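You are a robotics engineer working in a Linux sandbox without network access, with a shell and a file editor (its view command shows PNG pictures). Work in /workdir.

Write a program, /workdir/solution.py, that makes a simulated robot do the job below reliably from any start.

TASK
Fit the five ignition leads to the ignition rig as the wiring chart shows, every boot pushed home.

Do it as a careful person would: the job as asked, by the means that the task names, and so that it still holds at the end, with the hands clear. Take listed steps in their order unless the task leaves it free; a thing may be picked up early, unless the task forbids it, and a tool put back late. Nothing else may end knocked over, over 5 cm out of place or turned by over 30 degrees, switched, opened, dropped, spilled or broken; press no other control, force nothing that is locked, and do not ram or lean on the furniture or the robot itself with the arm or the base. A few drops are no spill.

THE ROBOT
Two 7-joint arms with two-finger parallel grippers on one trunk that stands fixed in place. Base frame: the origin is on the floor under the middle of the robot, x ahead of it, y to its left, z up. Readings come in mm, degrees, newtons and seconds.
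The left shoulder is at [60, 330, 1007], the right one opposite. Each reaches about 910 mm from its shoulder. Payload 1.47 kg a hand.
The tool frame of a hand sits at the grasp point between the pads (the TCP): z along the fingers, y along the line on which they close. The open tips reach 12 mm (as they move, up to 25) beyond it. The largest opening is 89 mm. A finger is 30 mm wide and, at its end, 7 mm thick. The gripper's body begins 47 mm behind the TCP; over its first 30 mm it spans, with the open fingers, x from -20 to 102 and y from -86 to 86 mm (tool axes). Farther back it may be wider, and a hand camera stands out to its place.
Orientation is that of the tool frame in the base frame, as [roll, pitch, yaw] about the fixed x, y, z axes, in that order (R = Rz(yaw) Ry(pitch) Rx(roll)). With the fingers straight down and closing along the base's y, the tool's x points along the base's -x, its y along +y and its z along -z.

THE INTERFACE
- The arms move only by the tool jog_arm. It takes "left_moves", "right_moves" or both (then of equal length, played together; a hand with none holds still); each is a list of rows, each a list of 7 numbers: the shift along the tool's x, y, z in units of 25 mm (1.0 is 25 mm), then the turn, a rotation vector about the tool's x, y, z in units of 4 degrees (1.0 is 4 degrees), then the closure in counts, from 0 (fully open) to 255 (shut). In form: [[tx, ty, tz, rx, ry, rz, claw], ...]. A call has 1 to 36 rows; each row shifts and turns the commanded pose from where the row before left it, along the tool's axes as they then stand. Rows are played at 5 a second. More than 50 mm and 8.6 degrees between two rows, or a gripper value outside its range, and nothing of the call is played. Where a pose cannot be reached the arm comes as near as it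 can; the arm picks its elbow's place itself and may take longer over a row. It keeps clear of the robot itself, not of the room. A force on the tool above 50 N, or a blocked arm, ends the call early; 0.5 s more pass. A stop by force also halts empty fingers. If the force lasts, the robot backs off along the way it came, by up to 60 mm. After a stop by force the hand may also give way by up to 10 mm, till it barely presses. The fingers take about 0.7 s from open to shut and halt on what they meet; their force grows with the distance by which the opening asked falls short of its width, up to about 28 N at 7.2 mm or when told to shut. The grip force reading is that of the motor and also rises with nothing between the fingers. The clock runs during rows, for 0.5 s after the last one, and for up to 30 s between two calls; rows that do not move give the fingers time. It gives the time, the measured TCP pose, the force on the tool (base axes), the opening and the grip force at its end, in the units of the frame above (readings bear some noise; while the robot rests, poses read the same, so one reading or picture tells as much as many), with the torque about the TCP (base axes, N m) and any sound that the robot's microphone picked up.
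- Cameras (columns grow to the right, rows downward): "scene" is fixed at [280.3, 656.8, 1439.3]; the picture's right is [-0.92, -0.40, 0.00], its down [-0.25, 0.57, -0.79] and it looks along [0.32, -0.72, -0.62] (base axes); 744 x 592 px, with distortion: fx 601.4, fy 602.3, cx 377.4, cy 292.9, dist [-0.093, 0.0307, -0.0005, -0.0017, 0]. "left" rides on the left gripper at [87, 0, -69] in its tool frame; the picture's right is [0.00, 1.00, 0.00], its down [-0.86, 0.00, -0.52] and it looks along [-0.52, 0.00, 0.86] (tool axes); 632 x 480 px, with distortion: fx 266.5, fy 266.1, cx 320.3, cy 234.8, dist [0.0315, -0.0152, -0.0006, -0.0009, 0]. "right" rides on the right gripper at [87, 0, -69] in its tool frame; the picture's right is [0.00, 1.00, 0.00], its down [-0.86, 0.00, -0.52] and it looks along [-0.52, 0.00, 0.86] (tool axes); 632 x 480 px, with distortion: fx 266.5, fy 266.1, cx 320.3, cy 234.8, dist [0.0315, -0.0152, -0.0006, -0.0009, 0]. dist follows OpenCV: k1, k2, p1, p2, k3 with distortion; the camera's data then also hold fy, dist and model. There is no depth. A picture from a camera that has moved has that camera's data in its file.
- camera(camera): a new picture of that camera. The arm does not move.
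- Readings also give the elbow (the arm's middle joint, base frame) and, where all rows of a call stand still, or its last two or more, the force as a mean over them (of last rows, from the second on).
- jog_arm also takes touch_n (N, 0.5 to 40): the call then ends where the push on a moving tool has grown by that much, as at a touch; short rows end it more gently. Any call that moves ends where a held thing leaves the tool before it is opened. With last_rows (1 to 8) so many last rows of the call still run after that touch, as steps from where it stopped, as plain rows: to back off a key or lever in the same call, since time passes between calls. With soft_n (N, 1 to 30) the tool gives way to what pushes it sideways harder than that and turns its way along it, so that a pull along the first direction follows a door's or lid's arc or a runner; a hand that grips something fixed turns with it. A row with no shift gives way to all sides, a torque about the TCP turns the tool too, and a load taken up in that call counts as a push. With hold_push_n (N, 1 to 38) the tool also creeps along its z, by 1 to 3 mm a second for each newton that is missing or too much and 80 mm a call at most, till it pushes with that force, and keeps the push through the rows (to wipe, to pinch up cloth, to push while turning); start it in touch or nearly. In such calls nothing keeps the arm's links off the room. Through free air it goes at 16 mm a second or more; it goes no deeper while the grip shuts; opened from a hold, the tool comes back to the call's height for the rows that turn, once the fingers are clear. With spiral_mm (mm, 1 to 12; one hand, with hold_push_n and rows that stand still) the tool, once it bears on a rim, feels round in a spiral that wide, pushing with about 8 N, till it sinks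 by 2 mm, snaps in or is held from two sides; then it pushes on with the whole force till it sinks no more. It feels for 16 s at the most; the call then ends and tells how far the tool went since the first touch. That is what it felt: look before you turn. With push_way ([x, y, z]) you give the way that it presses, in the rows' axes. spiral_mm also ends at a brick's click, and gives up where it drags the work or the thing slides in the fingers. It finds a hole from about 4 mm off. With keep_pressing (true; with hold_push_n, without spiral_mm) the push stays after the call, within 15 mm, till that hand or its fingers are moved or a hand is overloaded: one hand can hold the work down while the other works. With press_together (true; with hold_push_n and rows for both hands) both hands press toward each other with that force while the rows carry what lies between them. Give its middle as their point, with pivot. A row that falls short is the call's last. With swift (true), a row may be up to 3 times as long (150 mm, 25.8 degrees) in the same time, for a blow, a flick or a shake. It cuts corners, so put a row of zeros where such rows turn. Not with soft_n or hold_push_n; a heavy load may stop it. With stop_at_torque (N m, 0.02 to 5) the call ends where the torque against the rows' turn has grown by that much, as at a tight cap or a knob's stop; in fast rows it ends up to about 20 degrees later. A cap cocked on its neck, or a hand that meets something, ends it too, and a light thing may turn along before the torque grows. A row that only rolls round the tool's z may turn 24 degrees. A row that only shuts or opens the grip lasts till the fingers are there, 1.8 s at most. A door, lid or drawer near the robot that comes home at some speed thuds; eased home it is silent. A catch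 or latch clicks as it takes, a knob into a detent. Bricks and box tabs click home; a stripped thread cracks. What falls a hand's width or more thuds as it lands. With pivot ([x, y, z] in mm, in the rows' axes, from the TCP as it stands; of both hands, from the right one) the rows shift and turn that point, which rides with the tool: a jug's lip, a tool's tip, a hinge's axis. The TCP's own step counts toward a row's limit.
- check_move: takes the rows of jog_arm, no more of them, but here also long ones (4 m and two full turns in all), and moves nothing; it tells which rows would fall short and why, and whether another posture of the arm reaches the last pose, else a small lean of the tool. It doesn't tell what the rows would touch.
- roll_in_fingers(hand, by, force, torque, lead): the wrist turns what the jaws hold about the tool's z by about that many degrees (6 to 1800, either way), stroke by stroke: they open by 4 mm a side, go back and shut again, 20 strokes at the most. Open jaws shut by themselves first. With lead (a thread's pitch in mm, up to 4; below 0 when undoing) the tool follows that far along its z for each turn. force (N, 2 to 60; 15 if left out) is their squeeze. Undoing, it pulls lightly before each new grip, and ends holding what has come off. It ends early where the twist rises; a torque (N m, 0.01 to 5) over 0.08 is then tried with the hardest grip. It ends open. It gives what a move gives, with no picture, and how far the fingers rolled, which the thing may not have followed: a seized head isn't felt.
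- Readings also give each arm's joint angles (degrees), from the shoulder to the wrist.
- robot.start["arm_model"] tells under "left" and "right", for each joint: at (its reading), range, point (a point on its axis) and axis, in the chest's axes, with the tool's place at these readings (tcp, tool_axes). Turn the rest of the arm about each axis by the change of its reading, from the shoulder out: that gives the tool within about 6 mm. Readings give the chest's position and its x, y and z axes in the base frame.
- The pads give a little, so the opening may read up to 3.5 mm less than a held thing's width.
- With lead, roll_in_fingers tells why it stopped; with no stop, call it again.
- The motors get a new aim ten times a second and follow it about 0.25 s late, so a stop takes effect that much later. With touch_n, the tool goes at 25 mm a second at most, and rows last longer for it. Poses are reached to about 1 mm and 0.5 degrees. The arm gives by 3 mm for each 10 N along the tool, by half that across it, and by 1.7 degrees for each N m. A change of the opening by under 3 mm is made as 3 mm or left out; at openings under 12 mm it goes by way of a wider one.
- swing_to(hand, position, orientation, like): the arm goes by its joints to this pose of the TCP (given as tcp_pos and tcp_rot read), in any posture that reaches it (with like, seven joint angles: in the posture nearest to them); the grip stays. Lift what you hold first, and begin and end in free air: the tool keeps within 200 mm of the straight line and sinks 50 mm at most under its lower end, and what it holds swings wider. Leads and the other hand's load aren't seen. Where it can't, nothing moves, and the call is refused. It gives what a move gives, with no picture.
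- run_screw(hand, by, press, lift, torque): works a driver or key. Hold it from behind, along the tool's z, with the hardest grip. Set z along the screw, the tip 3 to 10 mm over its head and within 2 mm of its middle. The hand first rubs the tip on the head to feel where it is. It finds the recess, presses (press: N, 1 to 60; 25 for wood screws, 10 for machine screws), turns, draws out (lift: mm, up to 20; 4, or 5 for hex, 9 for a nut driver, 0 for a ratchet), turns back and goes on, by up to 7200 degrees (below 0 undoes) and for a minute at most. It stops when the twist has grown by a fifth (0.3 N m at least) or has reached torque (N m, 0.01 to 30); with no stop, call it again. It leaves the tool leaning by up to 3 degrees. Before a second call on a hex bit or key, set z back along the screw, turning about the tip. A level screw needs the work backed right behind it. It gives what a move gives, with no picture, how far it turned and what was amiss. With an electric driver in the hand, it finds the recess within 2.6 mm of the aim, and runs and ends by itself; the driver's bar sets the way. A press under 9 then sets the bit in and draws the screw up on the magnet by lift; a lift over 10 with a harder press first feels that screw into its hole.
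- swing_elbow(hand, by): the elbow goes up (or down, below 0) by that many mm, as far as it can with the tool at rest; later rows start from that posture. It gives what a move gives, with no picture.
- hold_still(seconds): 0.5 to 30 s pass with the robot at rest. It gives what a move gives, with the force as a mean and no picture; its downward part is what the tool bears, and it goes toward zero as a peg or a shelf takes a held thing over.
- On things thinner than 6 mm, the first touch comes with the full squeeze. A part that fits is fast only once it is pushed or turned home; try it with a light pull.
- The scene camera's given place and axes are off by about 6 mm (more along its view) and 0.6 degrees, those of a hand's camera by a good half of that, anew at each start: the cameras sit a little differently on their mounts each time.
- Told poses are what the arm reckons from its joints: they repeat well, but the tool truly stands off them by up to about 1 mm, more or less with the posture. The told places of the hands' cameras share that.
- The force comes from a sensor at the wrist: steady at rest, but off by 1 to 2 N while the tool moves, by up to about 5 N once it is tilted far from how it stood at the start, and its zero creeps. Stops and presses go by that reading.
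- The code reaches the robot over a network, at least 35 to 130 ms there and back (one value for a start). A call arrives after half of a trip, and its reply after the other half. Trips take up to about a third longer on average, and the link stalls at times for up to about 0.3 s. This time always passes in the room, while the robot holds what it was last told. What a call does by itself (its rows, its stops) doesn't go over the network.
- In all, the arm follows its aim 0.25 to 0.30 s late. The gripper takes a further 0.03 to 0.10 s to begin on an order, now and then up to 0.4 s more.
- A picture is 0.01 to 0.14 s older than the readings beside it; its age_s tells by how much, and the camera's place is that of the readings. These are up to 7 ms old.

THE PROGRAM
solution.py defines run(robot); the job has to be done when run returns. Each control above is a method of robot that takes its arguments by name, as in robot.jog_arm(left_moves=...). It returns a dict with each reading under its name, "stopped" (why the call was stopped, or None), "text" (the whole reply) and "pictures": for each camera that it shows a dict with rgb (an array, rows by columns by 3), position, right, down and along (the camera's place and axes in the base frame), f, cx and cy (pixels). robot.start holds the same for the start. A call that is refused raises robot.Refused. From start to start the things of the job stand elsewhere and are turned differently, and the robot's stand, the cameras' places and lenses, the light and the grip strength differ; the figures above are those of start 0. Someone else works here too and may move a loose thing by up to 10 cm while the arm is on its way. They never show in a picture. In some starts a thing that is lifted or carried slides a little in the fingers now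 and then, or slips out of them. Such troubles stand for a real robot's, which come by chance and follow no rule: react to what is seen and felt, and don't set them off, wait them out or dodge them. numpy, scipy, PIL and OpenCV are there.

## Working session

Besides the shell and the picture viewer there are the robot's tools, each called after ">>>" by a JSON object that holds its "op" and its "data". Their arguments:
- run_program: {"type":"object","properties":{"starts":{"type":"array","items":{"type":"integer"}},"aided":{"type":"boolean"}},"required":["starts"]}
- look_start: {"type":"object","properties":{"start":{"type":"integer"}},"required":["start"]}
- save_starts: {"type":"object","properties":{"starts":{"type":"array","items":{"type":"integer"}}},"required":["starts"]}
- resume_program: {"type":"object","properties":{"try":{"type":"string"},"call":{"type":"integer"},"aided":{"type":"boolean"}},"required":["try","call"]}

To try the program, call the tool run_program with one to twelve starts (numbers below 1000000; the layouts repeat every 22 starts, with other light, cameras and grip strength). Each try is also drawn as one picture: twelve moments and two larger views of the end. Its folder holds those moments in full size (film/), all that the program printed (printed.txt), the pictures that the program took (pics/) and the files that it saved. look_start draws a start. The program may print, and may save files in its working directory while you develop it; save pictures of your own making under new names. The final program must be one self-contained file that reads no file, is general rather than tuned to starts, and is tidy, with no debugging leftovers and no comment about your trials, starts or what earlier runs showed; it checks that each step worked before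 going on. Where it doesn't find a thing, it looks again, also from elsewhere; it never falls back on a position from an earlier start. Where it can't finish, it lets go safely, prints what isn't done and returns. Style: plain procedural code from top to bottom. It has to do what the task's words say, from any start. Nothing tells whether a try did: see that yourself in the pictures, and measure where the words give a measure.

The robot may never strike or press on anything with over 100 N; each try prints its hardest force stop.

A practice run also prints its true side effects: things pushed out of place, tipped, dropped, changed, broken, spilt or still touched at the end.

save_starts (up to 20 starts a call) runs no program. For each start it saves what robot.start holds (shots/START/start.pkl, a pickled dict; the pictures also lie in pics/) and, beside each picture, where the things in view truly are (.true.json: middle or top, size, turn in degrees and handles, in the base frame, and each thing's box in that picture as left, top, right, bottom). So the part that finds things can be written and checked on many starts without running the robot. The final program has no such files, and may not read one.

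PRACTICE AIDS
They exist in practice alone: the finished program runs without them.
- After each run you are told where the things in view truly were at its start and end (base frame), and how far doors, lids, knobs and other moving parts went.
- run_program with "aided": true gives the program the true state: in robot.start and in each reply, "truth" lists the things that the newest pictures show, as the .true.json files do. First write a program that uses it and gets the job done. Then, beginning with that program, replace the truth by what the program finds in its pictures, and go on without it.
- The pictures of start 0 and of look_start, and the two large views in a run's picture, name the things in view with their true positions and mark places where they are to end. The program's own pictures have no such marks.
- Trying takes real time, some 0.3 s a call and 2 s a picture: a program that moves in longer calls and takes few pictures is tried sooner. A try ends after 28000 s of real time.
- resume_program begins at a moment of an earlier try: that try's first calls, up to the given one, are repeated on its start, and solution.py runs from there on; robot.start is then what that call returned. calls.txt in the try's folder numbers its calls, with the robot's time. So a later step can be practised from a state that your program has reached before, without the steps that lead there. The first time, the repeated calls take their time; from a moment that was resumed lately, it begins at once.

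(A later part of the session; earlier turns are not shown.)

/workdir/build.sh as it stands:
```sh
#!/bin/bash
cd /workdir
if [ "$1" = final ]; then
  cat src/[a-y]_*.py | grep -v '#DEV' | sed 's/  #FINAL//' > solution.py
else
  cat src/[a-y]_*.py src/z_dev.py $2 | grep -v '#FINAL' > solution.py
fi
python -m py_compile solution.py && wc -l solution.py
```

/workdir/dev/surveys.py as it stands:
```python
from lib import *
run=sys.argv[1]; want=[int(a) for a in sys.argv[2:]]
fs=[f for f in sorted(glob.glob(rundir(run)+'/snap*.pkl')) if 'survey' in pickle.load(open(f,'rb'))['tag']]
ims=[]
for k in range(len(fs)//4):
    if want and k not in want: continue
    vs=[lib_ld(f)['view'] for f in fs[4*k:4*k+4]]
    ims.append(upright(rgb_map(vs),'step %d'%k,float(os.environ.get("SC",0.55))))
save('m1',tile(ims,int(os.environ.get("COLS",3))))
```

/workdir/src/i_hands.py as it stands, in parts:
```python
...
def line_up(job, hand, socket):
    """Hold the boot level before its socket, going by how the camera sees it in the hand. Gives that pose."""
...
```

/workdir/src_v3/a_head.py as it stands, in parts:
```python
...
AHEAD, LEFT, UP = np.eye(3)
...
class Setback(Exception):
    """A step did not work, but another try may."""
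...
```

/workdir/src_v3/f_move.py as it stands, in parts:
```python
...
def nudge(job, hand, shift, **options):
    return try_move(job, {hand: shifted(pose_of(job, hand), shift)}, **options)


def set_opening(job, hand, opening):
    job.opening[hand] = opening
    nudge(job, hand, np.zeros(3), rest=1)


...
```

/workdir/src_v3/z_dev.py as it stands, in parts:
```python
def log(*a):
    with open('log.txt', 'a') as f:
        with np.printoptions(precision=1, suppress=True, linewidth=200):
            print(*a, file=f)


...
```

>>> {"op": "run_program", "data": {"starts": [105,79,80,81], "aided": true}}

```text
start 105: the program ran to its end; ended at 836 s after 455 calls; force stops 0; side effects: none; picture: runs/018_start105/film.png
truly, at the start (base frame, mm): plug lead middle [438.0, 24.0, 744.0]; long boot middle [428.0, 298.0, 748.0], turned 1.0 degrees; short boot middle [441.0, -240.0, 747.0], turned 1.0 degrees; plug lead middle [541.0, -61.0, 744.0]; long boot middle [578.0, 210.0, 755.0], turned -6.0 degrees; short boot middle [526.0, -324.0, 747.0], turned -1.0 degrees; plug lead middle [638.0, 89.0, 771.0]; long boot middle [636.0, 356.0, 748.0], turned 174.0 degrees; short boot middle [714.0, -153.0, 814.0], turned 25.0 degrees; plug lead middle [579.0, 86.0, 744.0]; long boot middle [571.0, 359.0, 748.0], turned -2.0 degrees; short boot middle [565.0, -177.0, 747.0], turned -9.0 degrees; coil lead middle [603.0, -137.0, 744.0]; short boot middle [597.0, 31.0, 748.0], turned 3.0 degrees; short boot middle [612.0, -306.0, 747.0], turned 4.0 degrees
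truly, at the end (base frame, mm): plug lead middle [528.0, 124.0, 778.0]; long boot middle [657.0, 260.0, 798.0], turned -87.0 degrees; short boot middle [660.0, -5.0, 798.0], turned 93.0 degrees; plug lead middle [520.0, -10.0, 770.0]; long boot middle [657.0, 80.0, 798.0], turned -89.0 degrees; short boot middle [660.0, -96.0, 798.0], turned 93.0 degrees; plug lead middle [539.0, 37.0, 782.0]; long boot middle [656.0, 200.0, 798.0], turned 91.0 degrees; short boot middle [659.0, -125.0, 798.0], turned 87.0 degrees; plug lead middle [520.0, 50.0, 771.0]; long boot middle [657.0, 140.0, 798.0], turned -88.0 degrees; short boot middle [660.0, -35.0, 798.0], turned 91.0 degrees; coil lead middle [571.0, -135.0, 794.0]; short boot middle [660.0, -65.0, 798.0], turned -89.0 degrees; short boot middle [660.0, -205.0, 798.0], turned 87.0 degrees; box of valve collets middle [580.0, -570.0, 756.0], turned -90.0 degrees
All five leads are fitted.

start 79: the program ran to its end; ended at 843 s after 498 calls; force stops 0; side effects: none; picture: runs/018_start79/film.png
truly, at the start (base frame, mm): plug lead middle [340.0, 14.0, 744.0]; long boot middle [326.0, 288.0, 748.0], turned 3.0 degrees; short boot middle [349.0, -249.0, 747.0], turned 5.0 degrees; plug lead middle [371.0, 109.0, 744.0]; long boot middle [375.0, 383.0, 748.0], turned -3.0 degrees; short boot middle [386.0, -153.0, 747.0], turned 9.0 degrees; plug lead middle [537.0, 222.0, 746.0]; long boot middle [568.0, 493.0, 748.0], turned -3.0 degrees; short boot middle [478.0, -35.0, 748.0], turned -19.0 degrees; plug lead middle [476.0, 55.0, 744.0]; long boot middle [509.0, 327.0, 748.0], turned -7.0 degrees; short boot middle [439.0, -206.0, 747.0], turned -7.0 degrees; coil lead middle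 [537.0, 67.0, 745.0]; short boot middle [466.0, 216.0, 749.0], turned 29.0 degrees; short boot middle [562.0, -98.0, 747.0], turned 1.0 degrees
truly, at the end (base frame, mm): plug lead middle [442.0, 144.0, 784.0]; long boot middle [556.0, 300.0, 798.0], turned -89.0 degrees; short boot middle [560.0, -25.0, 798.0], turned 88.0 degrees; plug lead middle [422.0, 174.0, 777.0]; long boot middle [557.0, 240.0, 798.0], turned -90.0 degrees; short boot middle [560.0, 65.0, 798.0], turned 93.0 degrees; plug lead middle [426.0, 91.0, 770.0]; long boot middle [557.0, 180.0, 798.0], turned -90.0 degrees; short boot middle [560.0, 4.0, 798.0], turned 95.0 degrees; plug lead middle [432.0, 208.0, 777.0]; long boot middle [557.0, 359.0, 798.0], turned -88.0 degrees; short boot middle [560.0, 95.0, 798.0], turned 90.0 degrees; coil lead middle [471.0, -35.0, 793.0]; short boot middle [560.0, 35.0, 798.0], turned -89.0 degrees; short boot middle [560.0, -105.0, 798.0], turned 91.0 degrees; box of valve collets middle [480.0, -470.0, 756.0], turned -90.0 degrees
Trying again, as a finger came down on something.
All five leads are fitted.

start 80: the program ran to its end; ended at 875 s after 502 calls; force stops 0; side effects: none; picture: runs/018_start80/film.png
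truly, at the start (base frame, mm): plug lead middle [421.0, 110.0, 744.0]; long boot middle [412.0, 384.0, 748.0], turned 1.0 degrees; short boot middle [424.0, -154.0, 747.0], turned 1.0 degrees; plug lead middle [564.0, 47.0, 748.0]; long boot middle [587.0, 321.0, 748.0], turned -5.0 degrees; short boot middle [527.0, -214.0, 748.0], turned 171.0 degrees; plug lead middle [556.0, 236.0, 745.0]; long boot middle [484.0, 499.0, 748.0], turned 9.0 degrees; short boot middle [644.0, -12.0, 748.0], turned 13.0 degrees; plug lead middle [530.0, 157.0, 746.0]; long boot middle [562.0, 429.0, 749.0], turned -12.0 degrees; short boot middle [508.0, -105.0, 747.0], turned -1.0 degrees; coil lead middle [619.0, 62.0, 744.0]; short boot middle [620.0, 231.0, 747.0], turned 0.0 degrees; short boot middle [610.0, -106.0, 747.0], turned -3.0 degrees
truly, at the end (base frame, mm): plug lead middle [536.0, 130.0, 780.0]; long boot middle [657.0, 180.0, 798.0], turned -91.0 degrees; short boot middle [660.0, 4.0, 798.0], turned 94.0 degrees; plug lead middle [539.0, 137.0, 780.0]; long boot middle [657.0, 300.0, 798.0], turned 92.0 degrees; short boot middle [660.0, -25.0, 798.0], turned -91.0 degrees; plug lead middle [532.0, 215.0, 770.0]; long boot middle [657.0, 360.0, 798.0], turned 88.0 degrees; short boot middle [659.0, 95.0, 798.0], turned 90.0 degrees; plug lead middle [521.0, 150.0, 768.0]; long boot middle [656.0, 240.0, 798.0], turned -89.0 degrees; short boot middle [660.0, 65.0, 798.0], turned 93.0 degrees; coil lead middle [570.0, -36.0, 793.0]; short boot middle [660.0, 35.0, 798.0], turned -88.0 degrees; short boot middle [660.0, -105.0, 798.0], turned 90.0 degrees; box of valve collets middle [580.0, -470.0, 756.0], turned -90.0 degrees
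Trying again, as a finger came down on something.
All five leads are fitted.

start 81: the program ran to its end; ended at 702 s after 431 calls; force stops 0; side effects: none; picture: runs/018_start81/film.png
truly, at the start (base frame, mm): plug lead middle [389.0, 36.0, 746.0]; long boot middle [362.0, 308.0, 748.0], turned 3.0 degrees; short boot middle [441.0, -222.0, 753.0], turned 21.0 degrees; plug lead middle [405.0, -32.0, 744.0]; long boot middle [426.0, 241.0, 748.0], turned -5.0 degrees; short boot middle [367.0, -293.0, 747.0], turned -11.0 degrees; plug lead middle [485.0, -54.0, 748.0]; long boot middle [541.0, 214.0, 749.0], turned -17.0 degrees; short boot middle [427.0, -311.0, 747.0], turned 166.0 degrees; plug lead middle [493.0, 15.0, 745.0]; long boot middle [500.0, 289.0, 749.0], turned -2.0 degrees; short boot middle [498.0, -246.0, 748.0], turned 8.0 degrees; coil lead middle [551.0, -94.0, 744.0]; short boot middle [558.0, 74.0, 747.0], turned -3.0 degrees; short boot middle [540.0, -262.0, 747.0], turned -3.0 degrees
truly, at the end (base frame, mm): plug lead middle [480.0, 32.0, 778.0]; long boot middle [607.0, 80.0, 798.0], turned -90.0 degrees; short boot middle [610.0, -95.0, 797.0], turned 93.0 degrees; plug lead middle [471.0, 69.0, 779.0]; long boot middle [606.0, 140.0, 798.0], turned -90.0 degrees; short boot middle [610.0, -35.0, 797.0], turned 94.0 degrees; plug lead middle [490.0, 36.0, 773.0]; long boot middle [607.0, 200.0, 798.0], turned -89.0 degrees; short boot middle [610.0, -125.0, 798.0], turned -94.0 degrees; plug lead middle [485.0, 105.0, 770.0]; long boot middle [606.0, 260.0, 797.0], turned -89.0 degrees; short boot middle [610.0, -6.0, 798.0], turned -90.0 degrees; coil lead middle [521.0, -136.0, 790.0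]; short boot middle [609.0, -65.0, 798.0], turned -88.0 degrees; short boot middle [610.0, -205.0, 798.0], turned 93.0 degrees; box of valve collets middle [530.0, -570.0, 756.0], turned -90.0 degrees
All five leads are fitted.
```

```bash
cd /workdir && for s in 105 79 80 81; do echo "== $s"; grep -E "^STEP|SETBACK|SHIFT|HOIST|INSERT|MISSED|TAUT|UNPLUG|REFUSED|REPUSH|chart" runs/018_start$s/log.txt | cut -c1-125; done
```

```text
== 105
  #30 51.2 read_chart R [ 39.9 110.1 200. ] [ 0.2 44.6  0.1] F [-0.   0.1 -0.1] w 88.8 J [  27   34   10   81  -52   37 -112]
  #31 pic 13 right ['read_chart', 'fit_leads']
chart 0.0 3.1 ['B3', 'A1', 'C4', 'D2']
STEP red 4 C 0 t 64.9
   HOIST left [-34.  420.  -50.2]
STEP red 4 C 0 t 176.4
   SHIFT 4.7 right blue 8.0 [ -56.  -240.   -51.2] -> [-190.  -470.   -59.2] -106 42
STEP red 4 C 0 t 243.5
   TAUT 463.4 473.1 True
   INSERT C 0.0 0.0 [-0.7  0.1 -0.9] [-3.1 -1.2  0.5]
   INSERT 4 0.0 0.0 [ 2.6 -0.7 -2.5] [-1.8 -1.3 -2.8]
STEP red 3 B 0 t 363.3
   TAUT 462.2 470.6 True
   INSERT B 0.0 0.0 [-0.2 -0.5  0.4] [-2.5 -0.2 -1.6]
   INSERT 3 0.0 0.0 [ 0.1 -0.2 -0.3] [-2.9 -0.4 -1.2]
STEP red 2 D 0 t 477.5
   TAUT 434.1 468.4 True
   INSERT D 0.0 0.0 [ 0.   0.1 -0.9] [-4.7 -1.4 -1.2]
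   INSERT 2 0.0 0.0 [-0.4 -0.3 -0.5] [-2.3 -1.5 -2.2]
STEP red 1 A 0 t 581.5
   TAUT 462.7 470.3 True
   INSERT A 0.0 0.0 [-0.7 -0.2 -0.2] [-2.5 -1.3  0.3]
   INSERT 1 0.0 0.0 [ 0.3 -0.3 -0.8] [-3.1 -0.  -0.8]
STEP blue middle coil 0 t 694.4
   INSERT middle 0.0 0.0 [-0.3 -0.6 -0.4] [-0.6 -0.  -0.3]
STEP blue middle coil 1 t 769.7
   INSERT coil 0.0 0.0 [ 2.4  0.  -1.1] [-2.2 -0.9 -2.4]
== 79
  #30 56.3 read_chart R [ 41.1 109.4 198.8] [-0.4 45.  -0.1] F [ 0.  -0.3  0.1] w 88.8 J [ 31  34  24  81 -63  52 -97]  
  #31 pic 13 right ['read_chart', 'fit_leads']
chart 0.0 1.9 ['B3', 'A1', 'C4', 'D2']
STEP red 4 C 0 t 70.4
   TAUT 461.4 471.2 True
   INSERT C 0.0 0.0 [-0.  -1.  -0.6] [-2.2 -1.4 -0.6]
   INSERT 4 0.0 0.0 [ 1.1 -0.2 -0.3] [-2.9 -0.2  1. ]
STEP red 3 B 0 t 193.3
   SHIFT 4.2 right blue 8.0 [-138.   176.   -51.2] -> [-200.  -420.   -59.2] -110 71
SETBACK a finger came down on something
STEP red 3 B 0 t 231.3
   TAUT 460.4 471.6 True
   INSERT B 0.0 0.0 [-0.2 -0.7 -1.1] [-2.5 -1.1  0. ]
   INSERT 3 0.0 0.0 [ 0.1  0.4 -0.7] [ 1.1 -1.1 -4.8]
STEP red 2 D 0 t 364.9
   SHIFT 1.2 left red 9.0 [-60.  290.  -50.2] -> [-100.   360.   -59.2] 89 3
STEP red 2 D 0 t 418.3
   TAUT 462.9 472.0 True
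   INSERT D 0.0 0.0 [ 0.2 -0.9 -0.6] [-1.  -2.2 -1.6]
   INSERT 2 0.0 0.0 [-0.7  0.6 -0.7] [-1.7 -1.9 -2.7]
STEP red 1 A 0 t 520.4
   TAUT 465.5 472.9 True
   INSERT A 0.0 0.0 [-0.2 -0.5 -0.9] [-2.8  0.3 -1.5]
   INSERT 1 0.0 0.0 [-0.   0.1 -0.8] [-3.5 -1.6 -2.1]
STEP blue middle coil 0 t 640.0
   SHIFT 2.3 right blue 8.0 [ -56.  -130.   -51.2] -> [-130.  -440.   -59.2] -85 66
STEP blue middle coil 0 t 702.9
   INSERT middle 0.0 0.0 [ 0.2 -0.9 -0.9] [-2.5 -2.1  0.9]
STEP blue middle coil 1 t 776.2
   INSERT coil 0.0 0.0 [ 2.3 -0.8 -1.5] [-2.8 -1.5 -1.9]
== 80
  #30 49.2 read_chart R [ 41.9 108.8 200.6] [-0.4 45.   0.3] F [ 0.2  0.  -0.1] w 88.9 J [  36   50   12   54  -51   50 -114]
  #31 pic 13 right ['read_chart', 'fit_leads']
chart 0.0 3.7 ['B3', 'A1', 'C4', 'D2']
STEP red 4 C 0 t 63.7
   SHIFT 3.5 right red 3.5 [-68.6  59.  -55.7] -> [-178.2   48.   -59.2] -100 71
STEP red 4 C 0 t 125.3
   TAUT 462.9 471.5 True
   INSERT C 0.0 0.0 [ 0.2 -0.3 -1.1] [-3.4 -0.7 -0.2]
   INSERT 4 0.0 0.0 [ 0.9  0.3 -0.6] [ 1.7 -1.4 -3.6]
STEP red 3 B 0 t 245.3
SETBACK a finger came down on something
STEP red 3 B 0 t 285.2
   TAUT 461.6 470.0 True
   INSERT B 0.0 0.0 [-0.8 -0.1 -0.1] [-0.3 -2.  -0.7]
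   INSERT 3 0.0 0.0 [ 0.3  0.4 -0.4] [-0.6 -0.5 -3.4]
STEP red 2 D 0 t 398.2
   SHIFT 3.4 right red 8.0 [-144.  -224.   -51.2] -> [-200.  -160.   -59.2] -98 1
STEP red 2 D 0 t 451.1
   TAUT 459.6 469.4 True
   INSERT D 0.0 0.0 [ 0.2 -0.2 -0.8] [ 2.1  1.3 -2.9]
   INSERT 2 0.0 0.0 [ 0.   0.6 -0.3] [-3.2  1.2 -2.2]
STEP red 1 A 0 t 562.7
   TAUT 454.4 468.1 True
   INSERT A 0.0 0.0 [ 0.4 -0.1 -1.5] [-2.9  0.4 -1. ]
   INSERT 1 0.0 0.0 [-0.5  0.3 -0.1] [-0.2  1.8 -3.3]
STEP blue middle coil 0 t 674.8
   SHIFT 2.4 right blue 8.0 [ -58.  -140.   -51.2] -> [-200.  -450.   -59.2] -106 36
STEP blue middle coil 0 t 737.1
   INSERT middle 0.0 0.0 [ 0.6 -0.3 -0.8] [ 0.7  2.2 -1.7]
STEP blue middle coil 1 t 810.2
   INSERT coil 0.0 0.0 [ 1.4 -0.3 -1. ] [-1.9 -0.9 -4.3]
== 81
  #30 49.6 read_chart R [ 40.1 109.9 200.1] [-0.2 45.   0.1] F [ 1.5 -1.3 -1.8] w 88.8 J [  18   27   23   92  -62   40 -102]
  #31 pic 13 right ['read_chart', 'fit_leads']
chart 0.0 3.1 ['B3', 'A1', 'C4', 'D2']
STEP red 4 C 0 t 63.8
   TAUT 462.3 471.0 True
   INSERT C 0.0 0.0 [ 0.6  0.  -0.9] [-2.9 -0.9 -0.7]
   INSERT 4 0.0 0.0 [ 0.7 -0.4  0.2] [ 1.  -2.8 -3.3]
STEP red 3 B 0 t 176.5
   TAUT 461.6 470.0 True
   INSERT B 0.0 0.0 [ 0.2 -0.4 -0.3] [-2.5 -0.  -0.3]
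   INSERT 3 0.0 0.0 [ 0.6  0.  -0.2] [ 1.6 -1.4 -3.3]
STEP red 2 D 0 t 293.8
   TAUT 460.7 468.7 True
   INSERT D 0.0 0.0 [-0.5 -0.1 -0.7] [-0.   0.7 -2.7]
   INSERT 2 0.0 0.0 [ 0.7 -0.1 -0.5] [-1.9 -1.2 -1.7]
STEP red 1 A 0 t 403.5
   TAUT 458.5 469.8 True
   INSERT A 0.0 0.0 [-0.8  0.4 -0.7] [-0.1  1.6 -1.9]
   INSERT 1 0.0 0.0 [-0.   0.  -0.3] [ 1.2 -1.9 -2.8]
STEP blue middle coil 0 t 507.8
   SHIFT 1.8 right blue 8.0 [ -78.  -196.   -51.2] -> [-200.  -450.   -59.2] -107 28
STEP blue middle coil 0 t 566.3
   INSERT middle 0.0 0.0 [ 0.6  0.  -0.6] [-3.5 -0.9 -1.8]
STEP blue middle coil 1 t 637.3
   INSERT coil 0.0 0.0 [ 1.4  0.1 -1. ] [-4.3 -0.4 -0.2]
```

View /workdir/runs/018_start105/film.png

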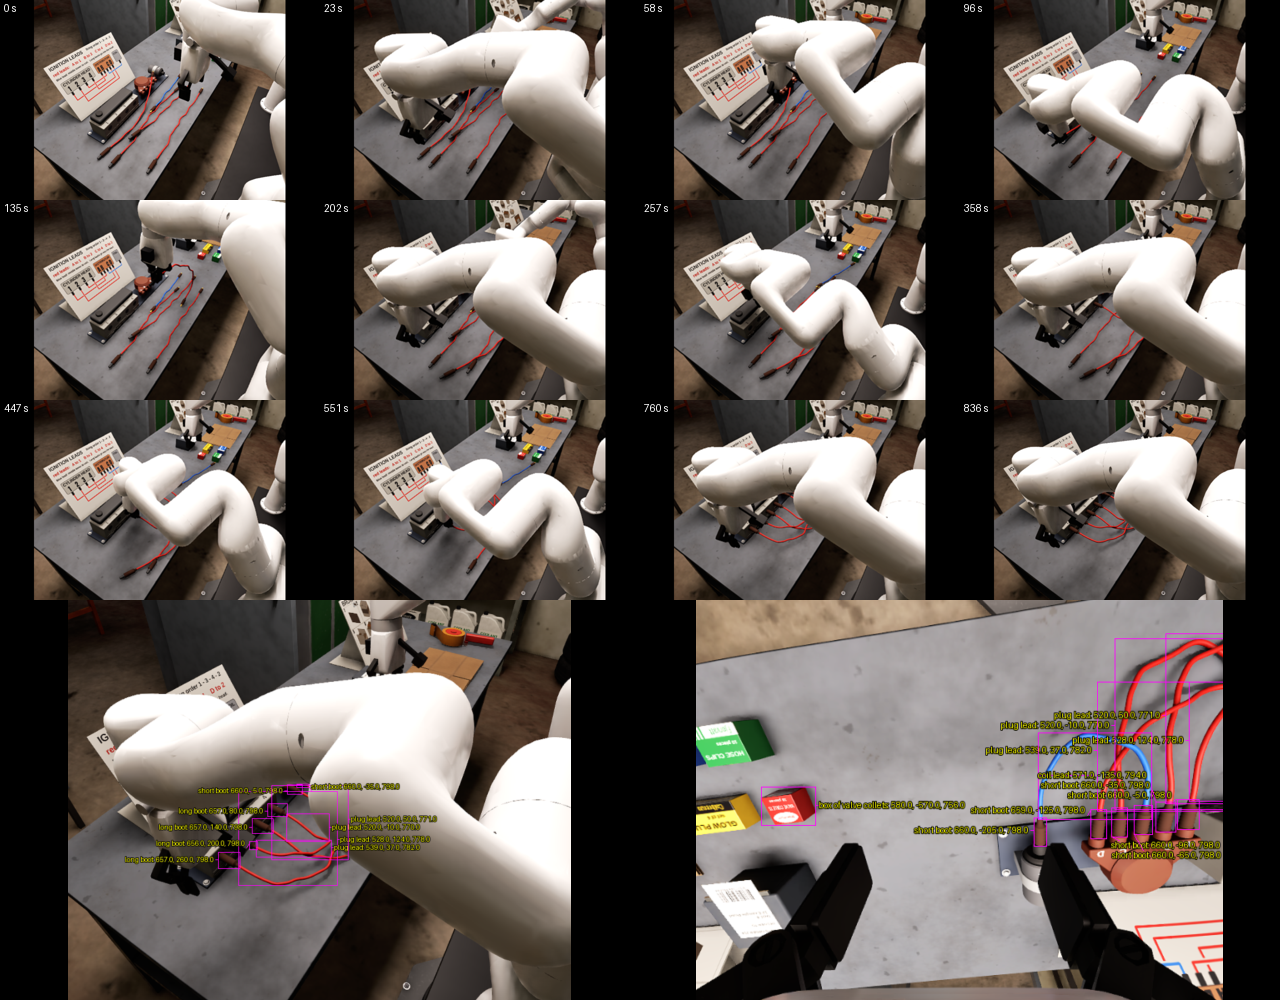

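```bash
cd /workdir && for s in 79 80; do echo "== $s"; grep -B14 -A3 "SETBACK" runs/018_start$s/log.txt | cut -c1-220; done; grep -A16 HOIST runs/018_start105/log.txt | cut -c1-190
```

```text
== 79
   LEAD blue bur 0 ('l', [-138.0, 176.0], 108) ('r', [-14.0, -138.0], -66)
   CHOICE 5.0 fit_red [-60. 290.]
   CHOICE 2.3 fit_red [-242.  252.]
   CHOICE 2.1 fit_red [-194.  348.]
   CHOICE 0.7 shift_lead 4.2 [-138.  176.] [-200. -420.]
   SHIFT 4.2 right blue 8.0 [-138.   176.   -51.2] -> [-200.  -420.   -59.2] -110 71
  #116 205.0 aim_at_boot R [-205.3  177.7   84.2] [-72.6  -8.4  26.2] F [-0.1 -0.4  0.3] w 88.3 J [ 38  24  26 110 -47  30 -12]  
  #117 pic 28 right ['aim_at_boot', 'pick']
  #118 208.7 hover R [-127.6  178.5   31.7] [-71.7   0.1  -7.2] F [ 0.1 -0.3  0.4] w 88.3 J [ 37  58  32  57 -23  77 -45]  
  #119 pic 29 right ['hover', 'aim_at_boot']
   TRUTH quality 0.62 8.0 est [-139.1  176.6  -51.7] 109.2 3.5 err(along,across,z) [ 0.  -1.1 -0.6] yaw 20.0 tilt 90
   GRASP right 8.0 along -10.0 turn 180.0 lean 0.0 roll 0.0 depth 6.5
  #120 212.4 close_on R [-135.6  167.3   -3.9] [-71.1   0.1  -0.1] F [1.7 0.1 1. ] w 22.8 J [ 34  51  30  76 -27  60 -40]  
  #121 214.6 close_on R [-135.4  167.   -16.5] [-70.8   0.1   0. ] F [ 0.6 -0.2  1.8] w 22.3 J [ 34  53  31  77 -29  59 -39] row 8 (right hand): the force on the tool changed by as much as was asked; the  
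SETBACK a finger came down on something
  #122 215.4 withdraw L [-124.1  440.9  190.3] [ 7.9 -8.2 -0.3] F [-0.3  0.2  0.3] w 88.8 J [  72  -37  -74  115  -34   86 -164]  
  #123 216.2 swing L [-124.2  440.6  191. ] [ 7.8 -8.1 -0.3] F [0.1 0.2 0.5] w 88.8 J [  72  -37  -74  115  -34   86 -164]  
  #124 217.6 withdraw R [-136.8  167.4   11. ] [-70.8  -0.    0. ] F [-1.2  0.2  0.1] w 22.8 J [ 33  50  32  76 -28  61 -40]  
== 80
   LEAD red bur 31 ('l', [-178.0, 446.0], 108) ('r', [-210.0, -66.0], -114)
   LEAD red bur 2 ('l', [-106.0, 310.0], 78) ('r', [-146.0, -226.0], -96)
   LEAD blue bur 0 ('l', [-50.0, 194.0], 96) ('r', [-60.0, -142.0], -96)
   CHOICE 5.4 fit_red [-110.  394.]
   CHOICE 5.4 fit_red [-178.  446.]
   CHOICE 2.0 fit_red [-106.  310.]
  #140 256.2 aim_at_boot L [-60.7 277.4  89.7] [78.1 -8.2 20.2] F [ 0.5  0.1 -0.8] w 88.9 J [-25  44  38  74 -18  91 -88]  
  #141 pic 34 left ['aim_at_boot', 'pick']
  #142 260.9 hover L [-89.9 295.6  30.1] [78.  -0.  14.1] F [ 0.1 -0.3 -0.6] w 88.9 J [-31  36  40  98 -25  70 -85]  
  #143 pic 35 left ['hover', 'aim_at_boot']
   TRUTH quality 0.79 9.0 est [-106.   309.8  -49.4] 79.5 -2.3 err(along,across,z) [ 0.5 -0.7 -0.5] yaw 164.0 tilt 89
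   GRASP left 9.0 along -11.0 turn 0.0 lean 0.0 roll 14.0 depth 3.3
  #144 264.7 close_on L [-95.3 297.2  -2.8] [79.1 -0.  14. ] F [ 0.1 -0.4 -0.5] w 24.8 J [-31  38  38 101 -26  65 -83]  
  #145 267.8 close_on L [-101.5  297.7  -25.2] [79.6 -0.  14.1] F [-0.1 -0.   0.8] w 24.8 J [-31  39  37 103 -28  62 -82] row 12 (left hand): the force on the tool changed by as much as was asked; the  
SETBACK a finger came down on something
  #146 269.2 withdraw L [-95.5 296.7   2.3] [79.6 -0.  14. ] F [ 0.1 -0.5 -0.6] w 24.8 J [-31  37  38 101 -26  66 -83]  
  #147 270.9 withdraw L [-95.9 296.8  59.2] [79.6 -0.  14. ] F [-0.3 -0.3 -1. ] w 24.8 J [-32  32  40  99 -22  72 -85]  
  #148 274.1 withdraw L [-124.7  440.2  191.2] [ 8.1 -7.9 -0.1] F [ 0.1 -0.2 -0.4] w 88.9 J [ -65   21   58   96  -18   82 -176]  
   HOIST left [-34.  420.  -50.2]
  #42 79.5 aim_at_boot L [-101.   405.5   84.3] [ 83.7  -7.8 -26.1] F [-0.3  0.1  0. ] w 88.8 J [ -22    3   21  137   35   18 -132]  
  #43 pic 18 left ['aim_at_boot', 'pick']
  #44 83.0 hover L [-35.1 409.1  28.3] [84.   0.2  0. ] F [-0.3 -0.1 -0.5] w 88.8 J [-11  30  11 101  -7  50 -93]  
  #45 pic 19 left ['hover', 'aim_at_boot']
   TRUTH quality 0.74 9.0 est [-34.6 420.6 -49.6] 82.7 -1.7 err(along,across,z) [1.3 0.6 0.4] yaw 174.0 tilt 90
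   GRASP left 9.0 along -11.0 turn 0.0 lean 0.0 roll 0.0 depth 6.5
  #46 87.0 close_on L [-36.  409.1  -4. ] [82.7 -0.2 -0.2] F [-0.3 -0.  -0.2] w 24.8 J [-11  33  11 103  -8  45 -94]  
  #47 90.1 close_on L [-35.8 410.1 -32.7] [82.7  0.2  0.2] F [-0.4  0.1 -0.3] w 24.8 J [-11  36  10 102  -9  43 -93]  
  #48 91.3 set_opening L [-35.8 410.2 -31.7] [82.7  0.2  0.2] F [-0.6  0.2 -0.3] w 11.6 J [-11  36  10 102  -9  43 -93]  
  #49 96.2 hoist L [-35.5 409.6  63.5] [82.7  0.2  0.2] F [-0.3  0.1 -0.6] w 11.2 J [-12  27  12 100  -7  54 -94]  
  #50 104.0 hoist L [-89.  369.1 223.1] [85.2  0.1  0.3] F [ 0.2 -0.1 -0.5] w 11.2 J [-11   9  14  97  -2  74 -90]  
  #51 111.9 hoist L [-144.7  327.5  383.9] [88.4  0.1  0.1] F [-0.1  0.2 -0.7] w 11.2 J [ -8   3  16  77  -1 100 -83]  
  #52 117.2 hoist L [-178.3  301.2  485.8] [90.  -0.   0.2] F [-0.2  0.2 -0.4] w 11.2 J [  0  15  19  43  -6 124 -75]  
  #53 125.1 hoist L [-178.   134.8  436.5] [89.9 -0.   0.2] F [-0.2  0.2 -0.3] w 11.2 J [ 17  22  24  43 -10 117 -55]  
  #54 127.4 hoist L [-177.8  100.7  425.8] [89.9  0.1  0.3] F [-0.3  0.1 -0.6] w 11.2 J [ 23  27  24  37 -12 118 -51]  
  #55 135.2 hoist L [-178.8  213.2  291.8] [89.9 -0.   0.2] F [-0.3  0.1 -0.1] w 11.2 J [  4  -2  18  99   1  83 -68]  
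```

```bash
cd /workdir && cat > dev/faults.py <<'EOF'


FAULTS = {"B": ["drop"], "3": ["drop"], "2": ["fail"], "A": ["fail"], "1": ["high"], "middle": ["drop"], "coil": ["drop", "fail"]}
plain_insert = insert


def insert(job, hand, socket):
    if FAULTS.get(socket):
        fault = FAULTS[socket].pop(0)
        log('   FAULT', socket, fault)
        if fault != "high":
            line_up(job, hand, socket)
        if fault == "fail":
            job.held[hand].socket = socket
            raise Setback("injected failure")
        set_opening(job, hand, 30.0)
        job.robot.hold_still(seconds=1.5)
        nudge(job, hand, 40.0 * UP)
        set_opening(job, hand, 0.0)
        log('   FAULT did not drop')
    plain_insert(job, hand, socket)
EOF
./build.sh dev dev/faults.py
```

```text
1512 solution.py
```

>>> {"op": "run_program", "data": {"starts": [82,84], "aided": true}}

```text
start 82: the program ran to its end; ended at 1885 s after 953 calls; force stops 0; side effects: none; picture: runs/019_start82/film.png
truly, at the start (base frame, mm): plug lead middle [459.0, 143.0, 744.0]; long boot middle [475.0, 417.0, 748.0], turned -4.0 degrees; short boot middle [440.0, -120.0, 747.0], turned -4.0 degrees; plug lead middle [521.0, -97.0, 746.0]; long boot middle [483.0, 174.0, 748.0], turned 3.0 degrees; short boot middle [574.0, -355.0, 747.0], turned 13.0 degrees; plug lead middle [514.0, -1.0, 748.0]; long boot middle [494.0, 270.0, 748.0], turned 11.0 degrees; short boot middle [495.0, -264.0, 748.0], turned 175.0 degrees; plug lead middle [624.0, -63.0, 744.0]; long boot middle [618.0, 211.0, 748.0], turned 1.0 degrees; short boot middle [624.0, -327.0, 747.0], turned 1.0 degrees; coil lead middle [587.0, -65.0, 744.0]; short boot middle [579.0,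 103.0, 747.0], turned 2.0 degrees; short boot middle [592.0, -234.0, 747.0], turned 2.0 degrees
truly, at the end (base frame, mm): plug lead middle [528.0, 86.0, 786.0]; long boot middle [657.0, 140.0, 798.0], turned -91.0 degrees; short boot middle [660.0, -35.0, 797.0], turned -93.0 degrees; plug lead middle [538.0, 119.0, 780.0]; long boot middle [657.0, 260.0, 798.0], turned -90.0 degrees; short boot middle [659.0, -6.0, 798.0], turned 92.0 degrees; plug lead middle [543.0, 37.0, 773.0]; long boot middle [657.0, 199.0, 798.0], turned 92.0 degrees; short boot middle [660.0, -125.0, 797.0], turned -86.0 degrees; plug lead middle [539.0, 10.0, 782.0]; long boot middle [657.0, 80.0, 798.0], turned -89.0 degrees; short boot middle [660.0, -96.0, 798.0], turned 91.0 degrees; coil lead middle [570.0, -135.0, 798.0]; short boot middle [659.0, -65.0, 798.0], turned 92.0 degrees; short boot middle [660.0, -205.0, 798.0], turned 91.0 degrees; box of valve collets middle [580.0, -570.0, 756.0], turned -90.0 degrees
Trying again, as the lead slipped out of the right hand.
Trying again, as the lead slipped out of the left hand.
Trying again, as the lead does not lie free.
Trying again, as a boot is no longer where it was seen.
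Trying again, as injected failure.
Trying again, as a boot is no longer where it was seen.
Trying again, as injected failure.
Trying again, as the lead slipped out of the left hand.
Trying again, as the lead slipped out of the right hand.
Trying again, as the lead slipped out of the right hand.
Trying again, as injected failure.
All five leads are fitted.

start 84: the program ran to its end; ended at 1452 s after 723 calls; force stops 0; side effects: ignition lead a on the floor; ignition lead b on the floor; ignition lead a on the floor; ignition lead b on the floor; picture: runs/019_start84/film.png
truly, at the start (base frame, mm): plug lead middle [404.0, 91.0, 744.0]; long boot middle [428.0, 364.0, 748.0], turned -8.0 degrees; short boot middle [386.0, -172.0, 747.0], turned -4.0 degrees; plug lead middle [470.0, -114.0, 749.0]; long boot middle [380.0, 144.0, 748.0], turned -155.0 degrees; short boot middle [533.0, -370.0, 748.0], turned 3.0 degrees; plug lead middle [445.0, -20.0, 744.0]; long boot middle [448.0, 254.0, 748.0], turned 4.0 degrees; short boot middle [440.0, -283.0, 747.0], turned 5.0 degrees; plug lead middle [525.0, 10.0, 746.0]; long boot middle [502.0, 282.0, 748.0], turned 0.0 degrees; short boot middle [599.0, -241.0, 748.0], turned 13.0 degrees; coil lead middle [557.0, -69.0, 744.0]; short boot middle [535.0, 98.0, 747.0], turned 7.0 degrees; short boot middle [576.0, -236.0, 748.0], turned 8.0 degrees
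truly, at the end (base frame, mm): plug lead middle [481.0, -34.0, 767.0]; long boot middle [606.0, 30.0, 798.0], turned -90.0 degrees; short boot middle [610.0, -145.0, 798.0], turned 94.0 degrees; plug lead middle [257.0, -396.0, 6.0]; short boot middle [64.0, -307.0, 8.0], turned 27.0 degrees; plug lead middle [339.0, 220.0, 6.0]; long boot middle [118.0, 184.0, 8.0], turned -107.0 degrees; short boot middle [364.0, 411.0, 7.0], turned -147.0 degrees; plug lead middle [473.0, 20.0, 772.0]; long boot middle [607.0, 90.0, 798.0], turned -90.0 degrees; short boot middle [610.0, -85.0, 797.0], turned -91.0 degrees; coil lead middle [426.0, -382.0, 747.0]; short boot middle [413.0, -548.0, 748.0], turned -1.0 degrees; short boot middle [458.0, -218.0, 747.0], turned 158.0 degrees; box of valve collets middle [530.0, -620.0, 756.0], turned -90.0 degrees; box of hose clips middle [430.0, -650.0, 760.0], turned -90.0 degrees
Trying again, as the lead slipped out of the right hand.
Trying again, as two boots turned out not to belong to one lead.
Trying again, as two boots turned out not to belong to one lead.
Trying again, as two boots turned out not to belong to one lead.
Trying again, as the lead slipped out of the right hand.
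Trying again, as the lead slipped out of the left hand.
Trying again, as two boots turned out not to belong to one lead.
Trying again, as two boots turned out not to belong to one lead.
Trying again, as no red lead can be taken.
Trying again, as no red lead can be taken.
Trying again, as no red lead can be taken.
Trying again, as no red lead can be taken.
Trying again, as no red lead can be taken.
Trying again, as no red lead can be taken.
Trying again, as no red lead can be taken.
Trying again, as no red lead can be taken.
Trying again, as no red lead can be taken.
Trying again, as no red lead can be taken.
Trying again, as no red lead can be taken.
Trying again, as no red lead can be taken.
Giving up: too many tries have failed.
Not done: no boot is surely home in 1, 2, A, middle, D, coil.
```

```bash
cd /workdir && grep -E "^STEP|SETBACK|SHIFT|HOIST|INSERT|MISSED|TAUT|UNPLUG|REFUSED|REPUSH|FAULT|FETCH|EDGE|LEAD" runs/019_start84/log.txt | cut -c1-125 | head -120
```

```text
STEP red 4 C 0 t 67.6
   LEAD red bur 4 ('l', [-240.0, 262.0], 114) ('r', [-86.0, -256.0], -78)
   LEAD red bur 8 ('l', [-192.0, 482.0], 84) ('r', [-234.0, -58.0], -96)
   LEAD red bur 12 ('l', [-172.0, 368.0], 96) ('r', [-180.0, -166.0], -84)
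   LEAD red bur 1 ('l', [-118.0, 396.0], 90) ('r', [-20.0, -126.0], -66)
   LEAD blue bur 40 ('l', [-84.0, 214.0], 96) ('r', [-44.0, -120.0], -84)
   SHIFT 4.2 right blue 3.5 [-79.3 163.3 -55.7] -> [-181.9 -357.   -59.2] -109 65
STEP red 4 C 0 t 147.4
   LEAD red bur 1 ('l', [-192.0, 482.0], 84) ('r', [-234.0, -58.0], -96)
   LEAD red bur 22 ('l', [-240.0, 262.0], 114) ('r', [-86.0, -256.0], -78)
   LEAD red bur 0 ('l', [-116.0, 366.0], 102) ('r', [-46.0, -162.0], -84)
   LEAD red bur 11 ('l', [-172.0, 368.0], 96) ('r', [-180.0, -166.0], -84)
   LEAD blue bur 0 ('l', [-14.0, -142.0], 42) ('r', [-218.0, -414.0], -126)
   SHIFT 4.9 left red 9.0 [-116.   366.   -50.2] -> [-100.   430.   -59.2] 96 -10
STEP red 4 C 0 t 201.0
   LEAD red bur 26 ('l', [-240.0, 262.0], 114) ('r', [-86.0, -256.0], -78)
   LEAD red bur 14 ('l', [-172.0, 368.0], 96) ('r', [-180.0, -168.0], -84)
   LEAD red bur 1 ('l', [-192.0, 480.0], 84) ('r', [-234.0, -58.0], -96)
   LEAD red bur 0 ('l', [-100.0, 430.0], 96)
   LEAD blue bur 1 ('l', [-48.0, -70.0], 60) ('r', [-194.0, -372.0], -120)
   SHIFT 2.8 right blue 8.0 [-194.  -372.   -51.2] -> [-210.  -450.   -59.2] -110 -11
STEP red 4 C 0 t 255.2
   LEAD red bur 16 ('l', [-240.0, 262.0], 114) ('r', [-86.0, -256.0], -78)
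   LEAD red bur 14 ('l', [-172.0, 368.0], 96) ('r', [-180.0, -168.0], -84)
   LEAD red bur 1 ('l', [-192.0, 482.0], 84) ('r', [-234.0, -58.0], -96)
   LEAD red bur 0 ('l', [-96.0, 414.0], 90) ('r', [-88.0, -126.0], -96)
   LEAD blue bur 4 ('l', [-72.0, -144.0], 54) ('r', [-212.0, -452.0], -114)
   TAUT 461.8 470.0 True
SETBACK the lead slipped out of the right hand
STEP red 4 C 0 t 336.2
   LEAD red bur 21 ('l', [-240.0, 262.0], 114) ('r', [-86.0, -256.0], -78)
   LEAD red bur 0 ('l', [-132.0, 376.0], 84) ('r', [-90.0, -152.0], -90)
   LEAD red bur 13 ('l', [-172.0, 368.0], 96) ('r', [-180.0, -166.0], -84)
   LEAD red bur 1 ('l', [-192.0, 482.0], 84) ('r', [-234.0, -58.0], -96)
   LEAD blue bur 1 ('l', [-64.0, -152.0], 48) ('r', [-214.0, -452.0], -114)
   TAUT 462.2 470.0 True
   INSERT C 0.0 0.0 [-0.3  0.3  3.1] [-4.1  0.   0.7]
   INSERT 4 0.0 0.0 [-0.7 -0.2  0.4] [-2.5  1.5 -1.1]
STEP red 4 C 1 t 457.7
   LEAD red bur 9 ('l', [-132.0, 376.0], 84) ('r', [-90.0, -152.0], -90)
   LEAD red bur 18 ('l', [-170.0, 368.0], 90) ('r', [-180.0, -168.0], -84)
   LEAD red bur 37 ('r', [-86.0, -254.0], -78)
   LEAD red bur 4 ('r', [-42.0, -94.0], -24)
   LEAD blue bur 1 ('l', [-64.0, -152.0], 48) ('r', [-214.0, -454.0], -114)
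   TAUT 416.1 482.2 False
SETBACK two boots turned out not to belong to one lead
STEP red 4 C 1 t 526.8
   LEAD red bur 19 ('l', [-132.0, 376.0], 84) ('r', [-124.0, -90.0], -24)
   LEAD red bur 16 ('l', [-170.0, 368.0], 90) ('r', [-86.0, -156.0], -84)
   LEAD red bur 8 ('r', [-138.0, -234.0], -72)
   LEAD blue bur 17 ('l', [-168.0, -100.0], 84) ('r', [-204.0, -438.0], -102)
   TAUT 417.2 481.5 False
SETBACK two boots turned out not to belong to one lead
STEP red 4 C 1 t 595.2
   LEAD red bur 0 ('l', [-132.0, 376.0], 84) ('r', [-86.0, -156.0], -84)
   LEAD red bur 28 ('l', [-172.0, 368.0], 96) ('r', [-148.0, -130.0], -24)
   LEAD red bur 52 ('r', [-110.0, -232.0], -66)
   LEAD blue bur 1 ('l', [-168.0, -106.0], 78) ('r', [-204.0, -438.0], -102)
   TAUT 416.1 483.0 False
SETBACK two boots turned out not to belong to one lead
STEP red 4 C 1 t 665.4
   LEAD red bur 0 ('l', [-132.0, 376.0], 84) ('r', [-86.0, -156.0], -84)
   LEAD red bur 9 ('l', [-172.0, 368.0], 96)
   LEAD red bur 15 ('r', [-254.0, -240.0], -84)
   LEAD blue bur 0 ('l', [-156.0, -104.0], 72) ('r', [-202.0, -438.0], -96)
   TAUT 416.3 461.4 True
   INSERT C 0.0 0.0 [ 0.3  0.2 -0.9] [ 0.2 -1.3 -2.9]
STEP red 3 B 0 t 740.8
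   LEAD red bur 0 ('l', [-132.0, 376.0], 84) ('r', [-86.0, -156.0], -84)
   LEAD red bur 0 ('l', [-170.0, 368.0], 90)
   LEAD blue bur 0 ('l', [-156.0, -104.0], 72) ('r', [-202.0, -438.0], -96)
   TAUT 459.9 469.4 True
   FAULT B drop
SETBACK the lead slipped out of the right hand
STEP red 3 B 0 t 831.2
   LEAD red bur 18 ('l', [-110.0, 396.0], 66) ('r', [-52.0, -40.0], -24)
   LEAD red bur 21 ('l', [-172.0, 364.0], 78)
   LEAD blue bur 0 ('l', [-156.0, -104.0], 72) ('r', [-202.0, -438.0], -96)
   SHIFT 9.1 left red 9.0 [-110.   396.   -50.2] -> [-100.   320.   -59.2] 68 -5
STEP red 3 B 0 t 882.8
   LEAD red bur 7 ('l', [-150.0, 374.0], 66) ('r', [-58.0, -74.0], -18)
   LEAD red bur 14 ('l', [-174.0, 366.0], 78)
   LEAD blue bur 0 ('l', [-156.0, -104.0], 72) ('r', [-202.0, -438.0], -96)
   SHIFT 3.8 right red 8.0 [-58.  -74.  -51.2] -> [-110.  -250.   -59.2] -76 52
STEP red 3 B 0 t 941.1
   LEAD red bur 0 ('l', [-178.0, 284.0], 90) ('r', [-110.0, -250.0], -72)
   LEAD red bur 4 ('l', [-174.0, 366.0], 78)
   LEAD blue bur 0 ('l', [-156.0, -106.0], 72) ('r', [-202.0, -438.0], -96)
   TAUT 460.1 470.2 True
   INSERT B 0.0 0.0 [ 0.7  0.3 -0.4] [-1.7  1.  -2.1]
   FAULT 3 drop
SETBACK the lead slipped out of the left hand
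STEP red 3 B 1 t 1040.5
   LEAD red bur 9 ('l', [-190.0, 366.0], 84)
   LEAD red bur 0 ('l', [-162.0, 410.0], 72)
   LEAD blue bur 0 ('l', [-158.0, -106.0], 72) ('r', [-200.0, -438.0], -96)
   TAUT 406.7 481.5 False
SETBACK two boots turned out not to belong to one lead
STEP red 3 B 1 t 1114.2
   LEAD red bur 11 ('l', [-116.0, 412.0], 72)
   LEAD red bur 10 ('l', [-150.0, 418.0], 78)
   LEAD blue bur 0 ('l', [-162.0, -104.0], 66) ('r', [-208.0, -436.0], -102)
   TAUT 406.8 482.1 False
SETBACK two boots turned out not to belong to one lead
STEP red 3 B 1 t 1183.5
   LEAD red bur 0 ('l', [-148.0, 414.0], 72)
   LEAD blue bur 0 ('l', [-162.0, -102.0], 66) ('r', [-208.0, -436.0], -102)
   TAUT 406.5 460.3 True
   INSERT 3 0.0 0.0 [ 0.6 -0.1  0.1] [-2.5  1.3 -0.8]
STEP red 2 D 0 t 1256.3
   LEAD blue bur 0 ('l', [-162.0, -104.0], 66) ('r', [-208.0, -436.0], -102)
SETBACK no red lead can be taken
STEP red 2 D 0 t 1271.1
   LEAD blue bur 0 ('l', [-162.0, -104.0], 66) ('r', [-208.0, -436.0], -102)
SETBACK no red lead can be taken
STEP red 2 D 0 t 1286.2
   LEAD blue bur 0 ('l', [-162.0, -104.0], 66) ('r', [-208.0, -436.0], -102)
SETBACK no red lead can be taken
STEP red 2 D 0 t 1306.1
   LEAD blue bur 0 ('l', [-162.0, -102.0], 66) ('r', [-208.0, -436.0], -102)
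```

```bash
cd /workdir/dev && SC=0.5 COLS=3 python surveys.py 019_start84 0 1 2 3 4 5 6 7 8 9 10 11 12 13 14
```

```text
(no output)
```

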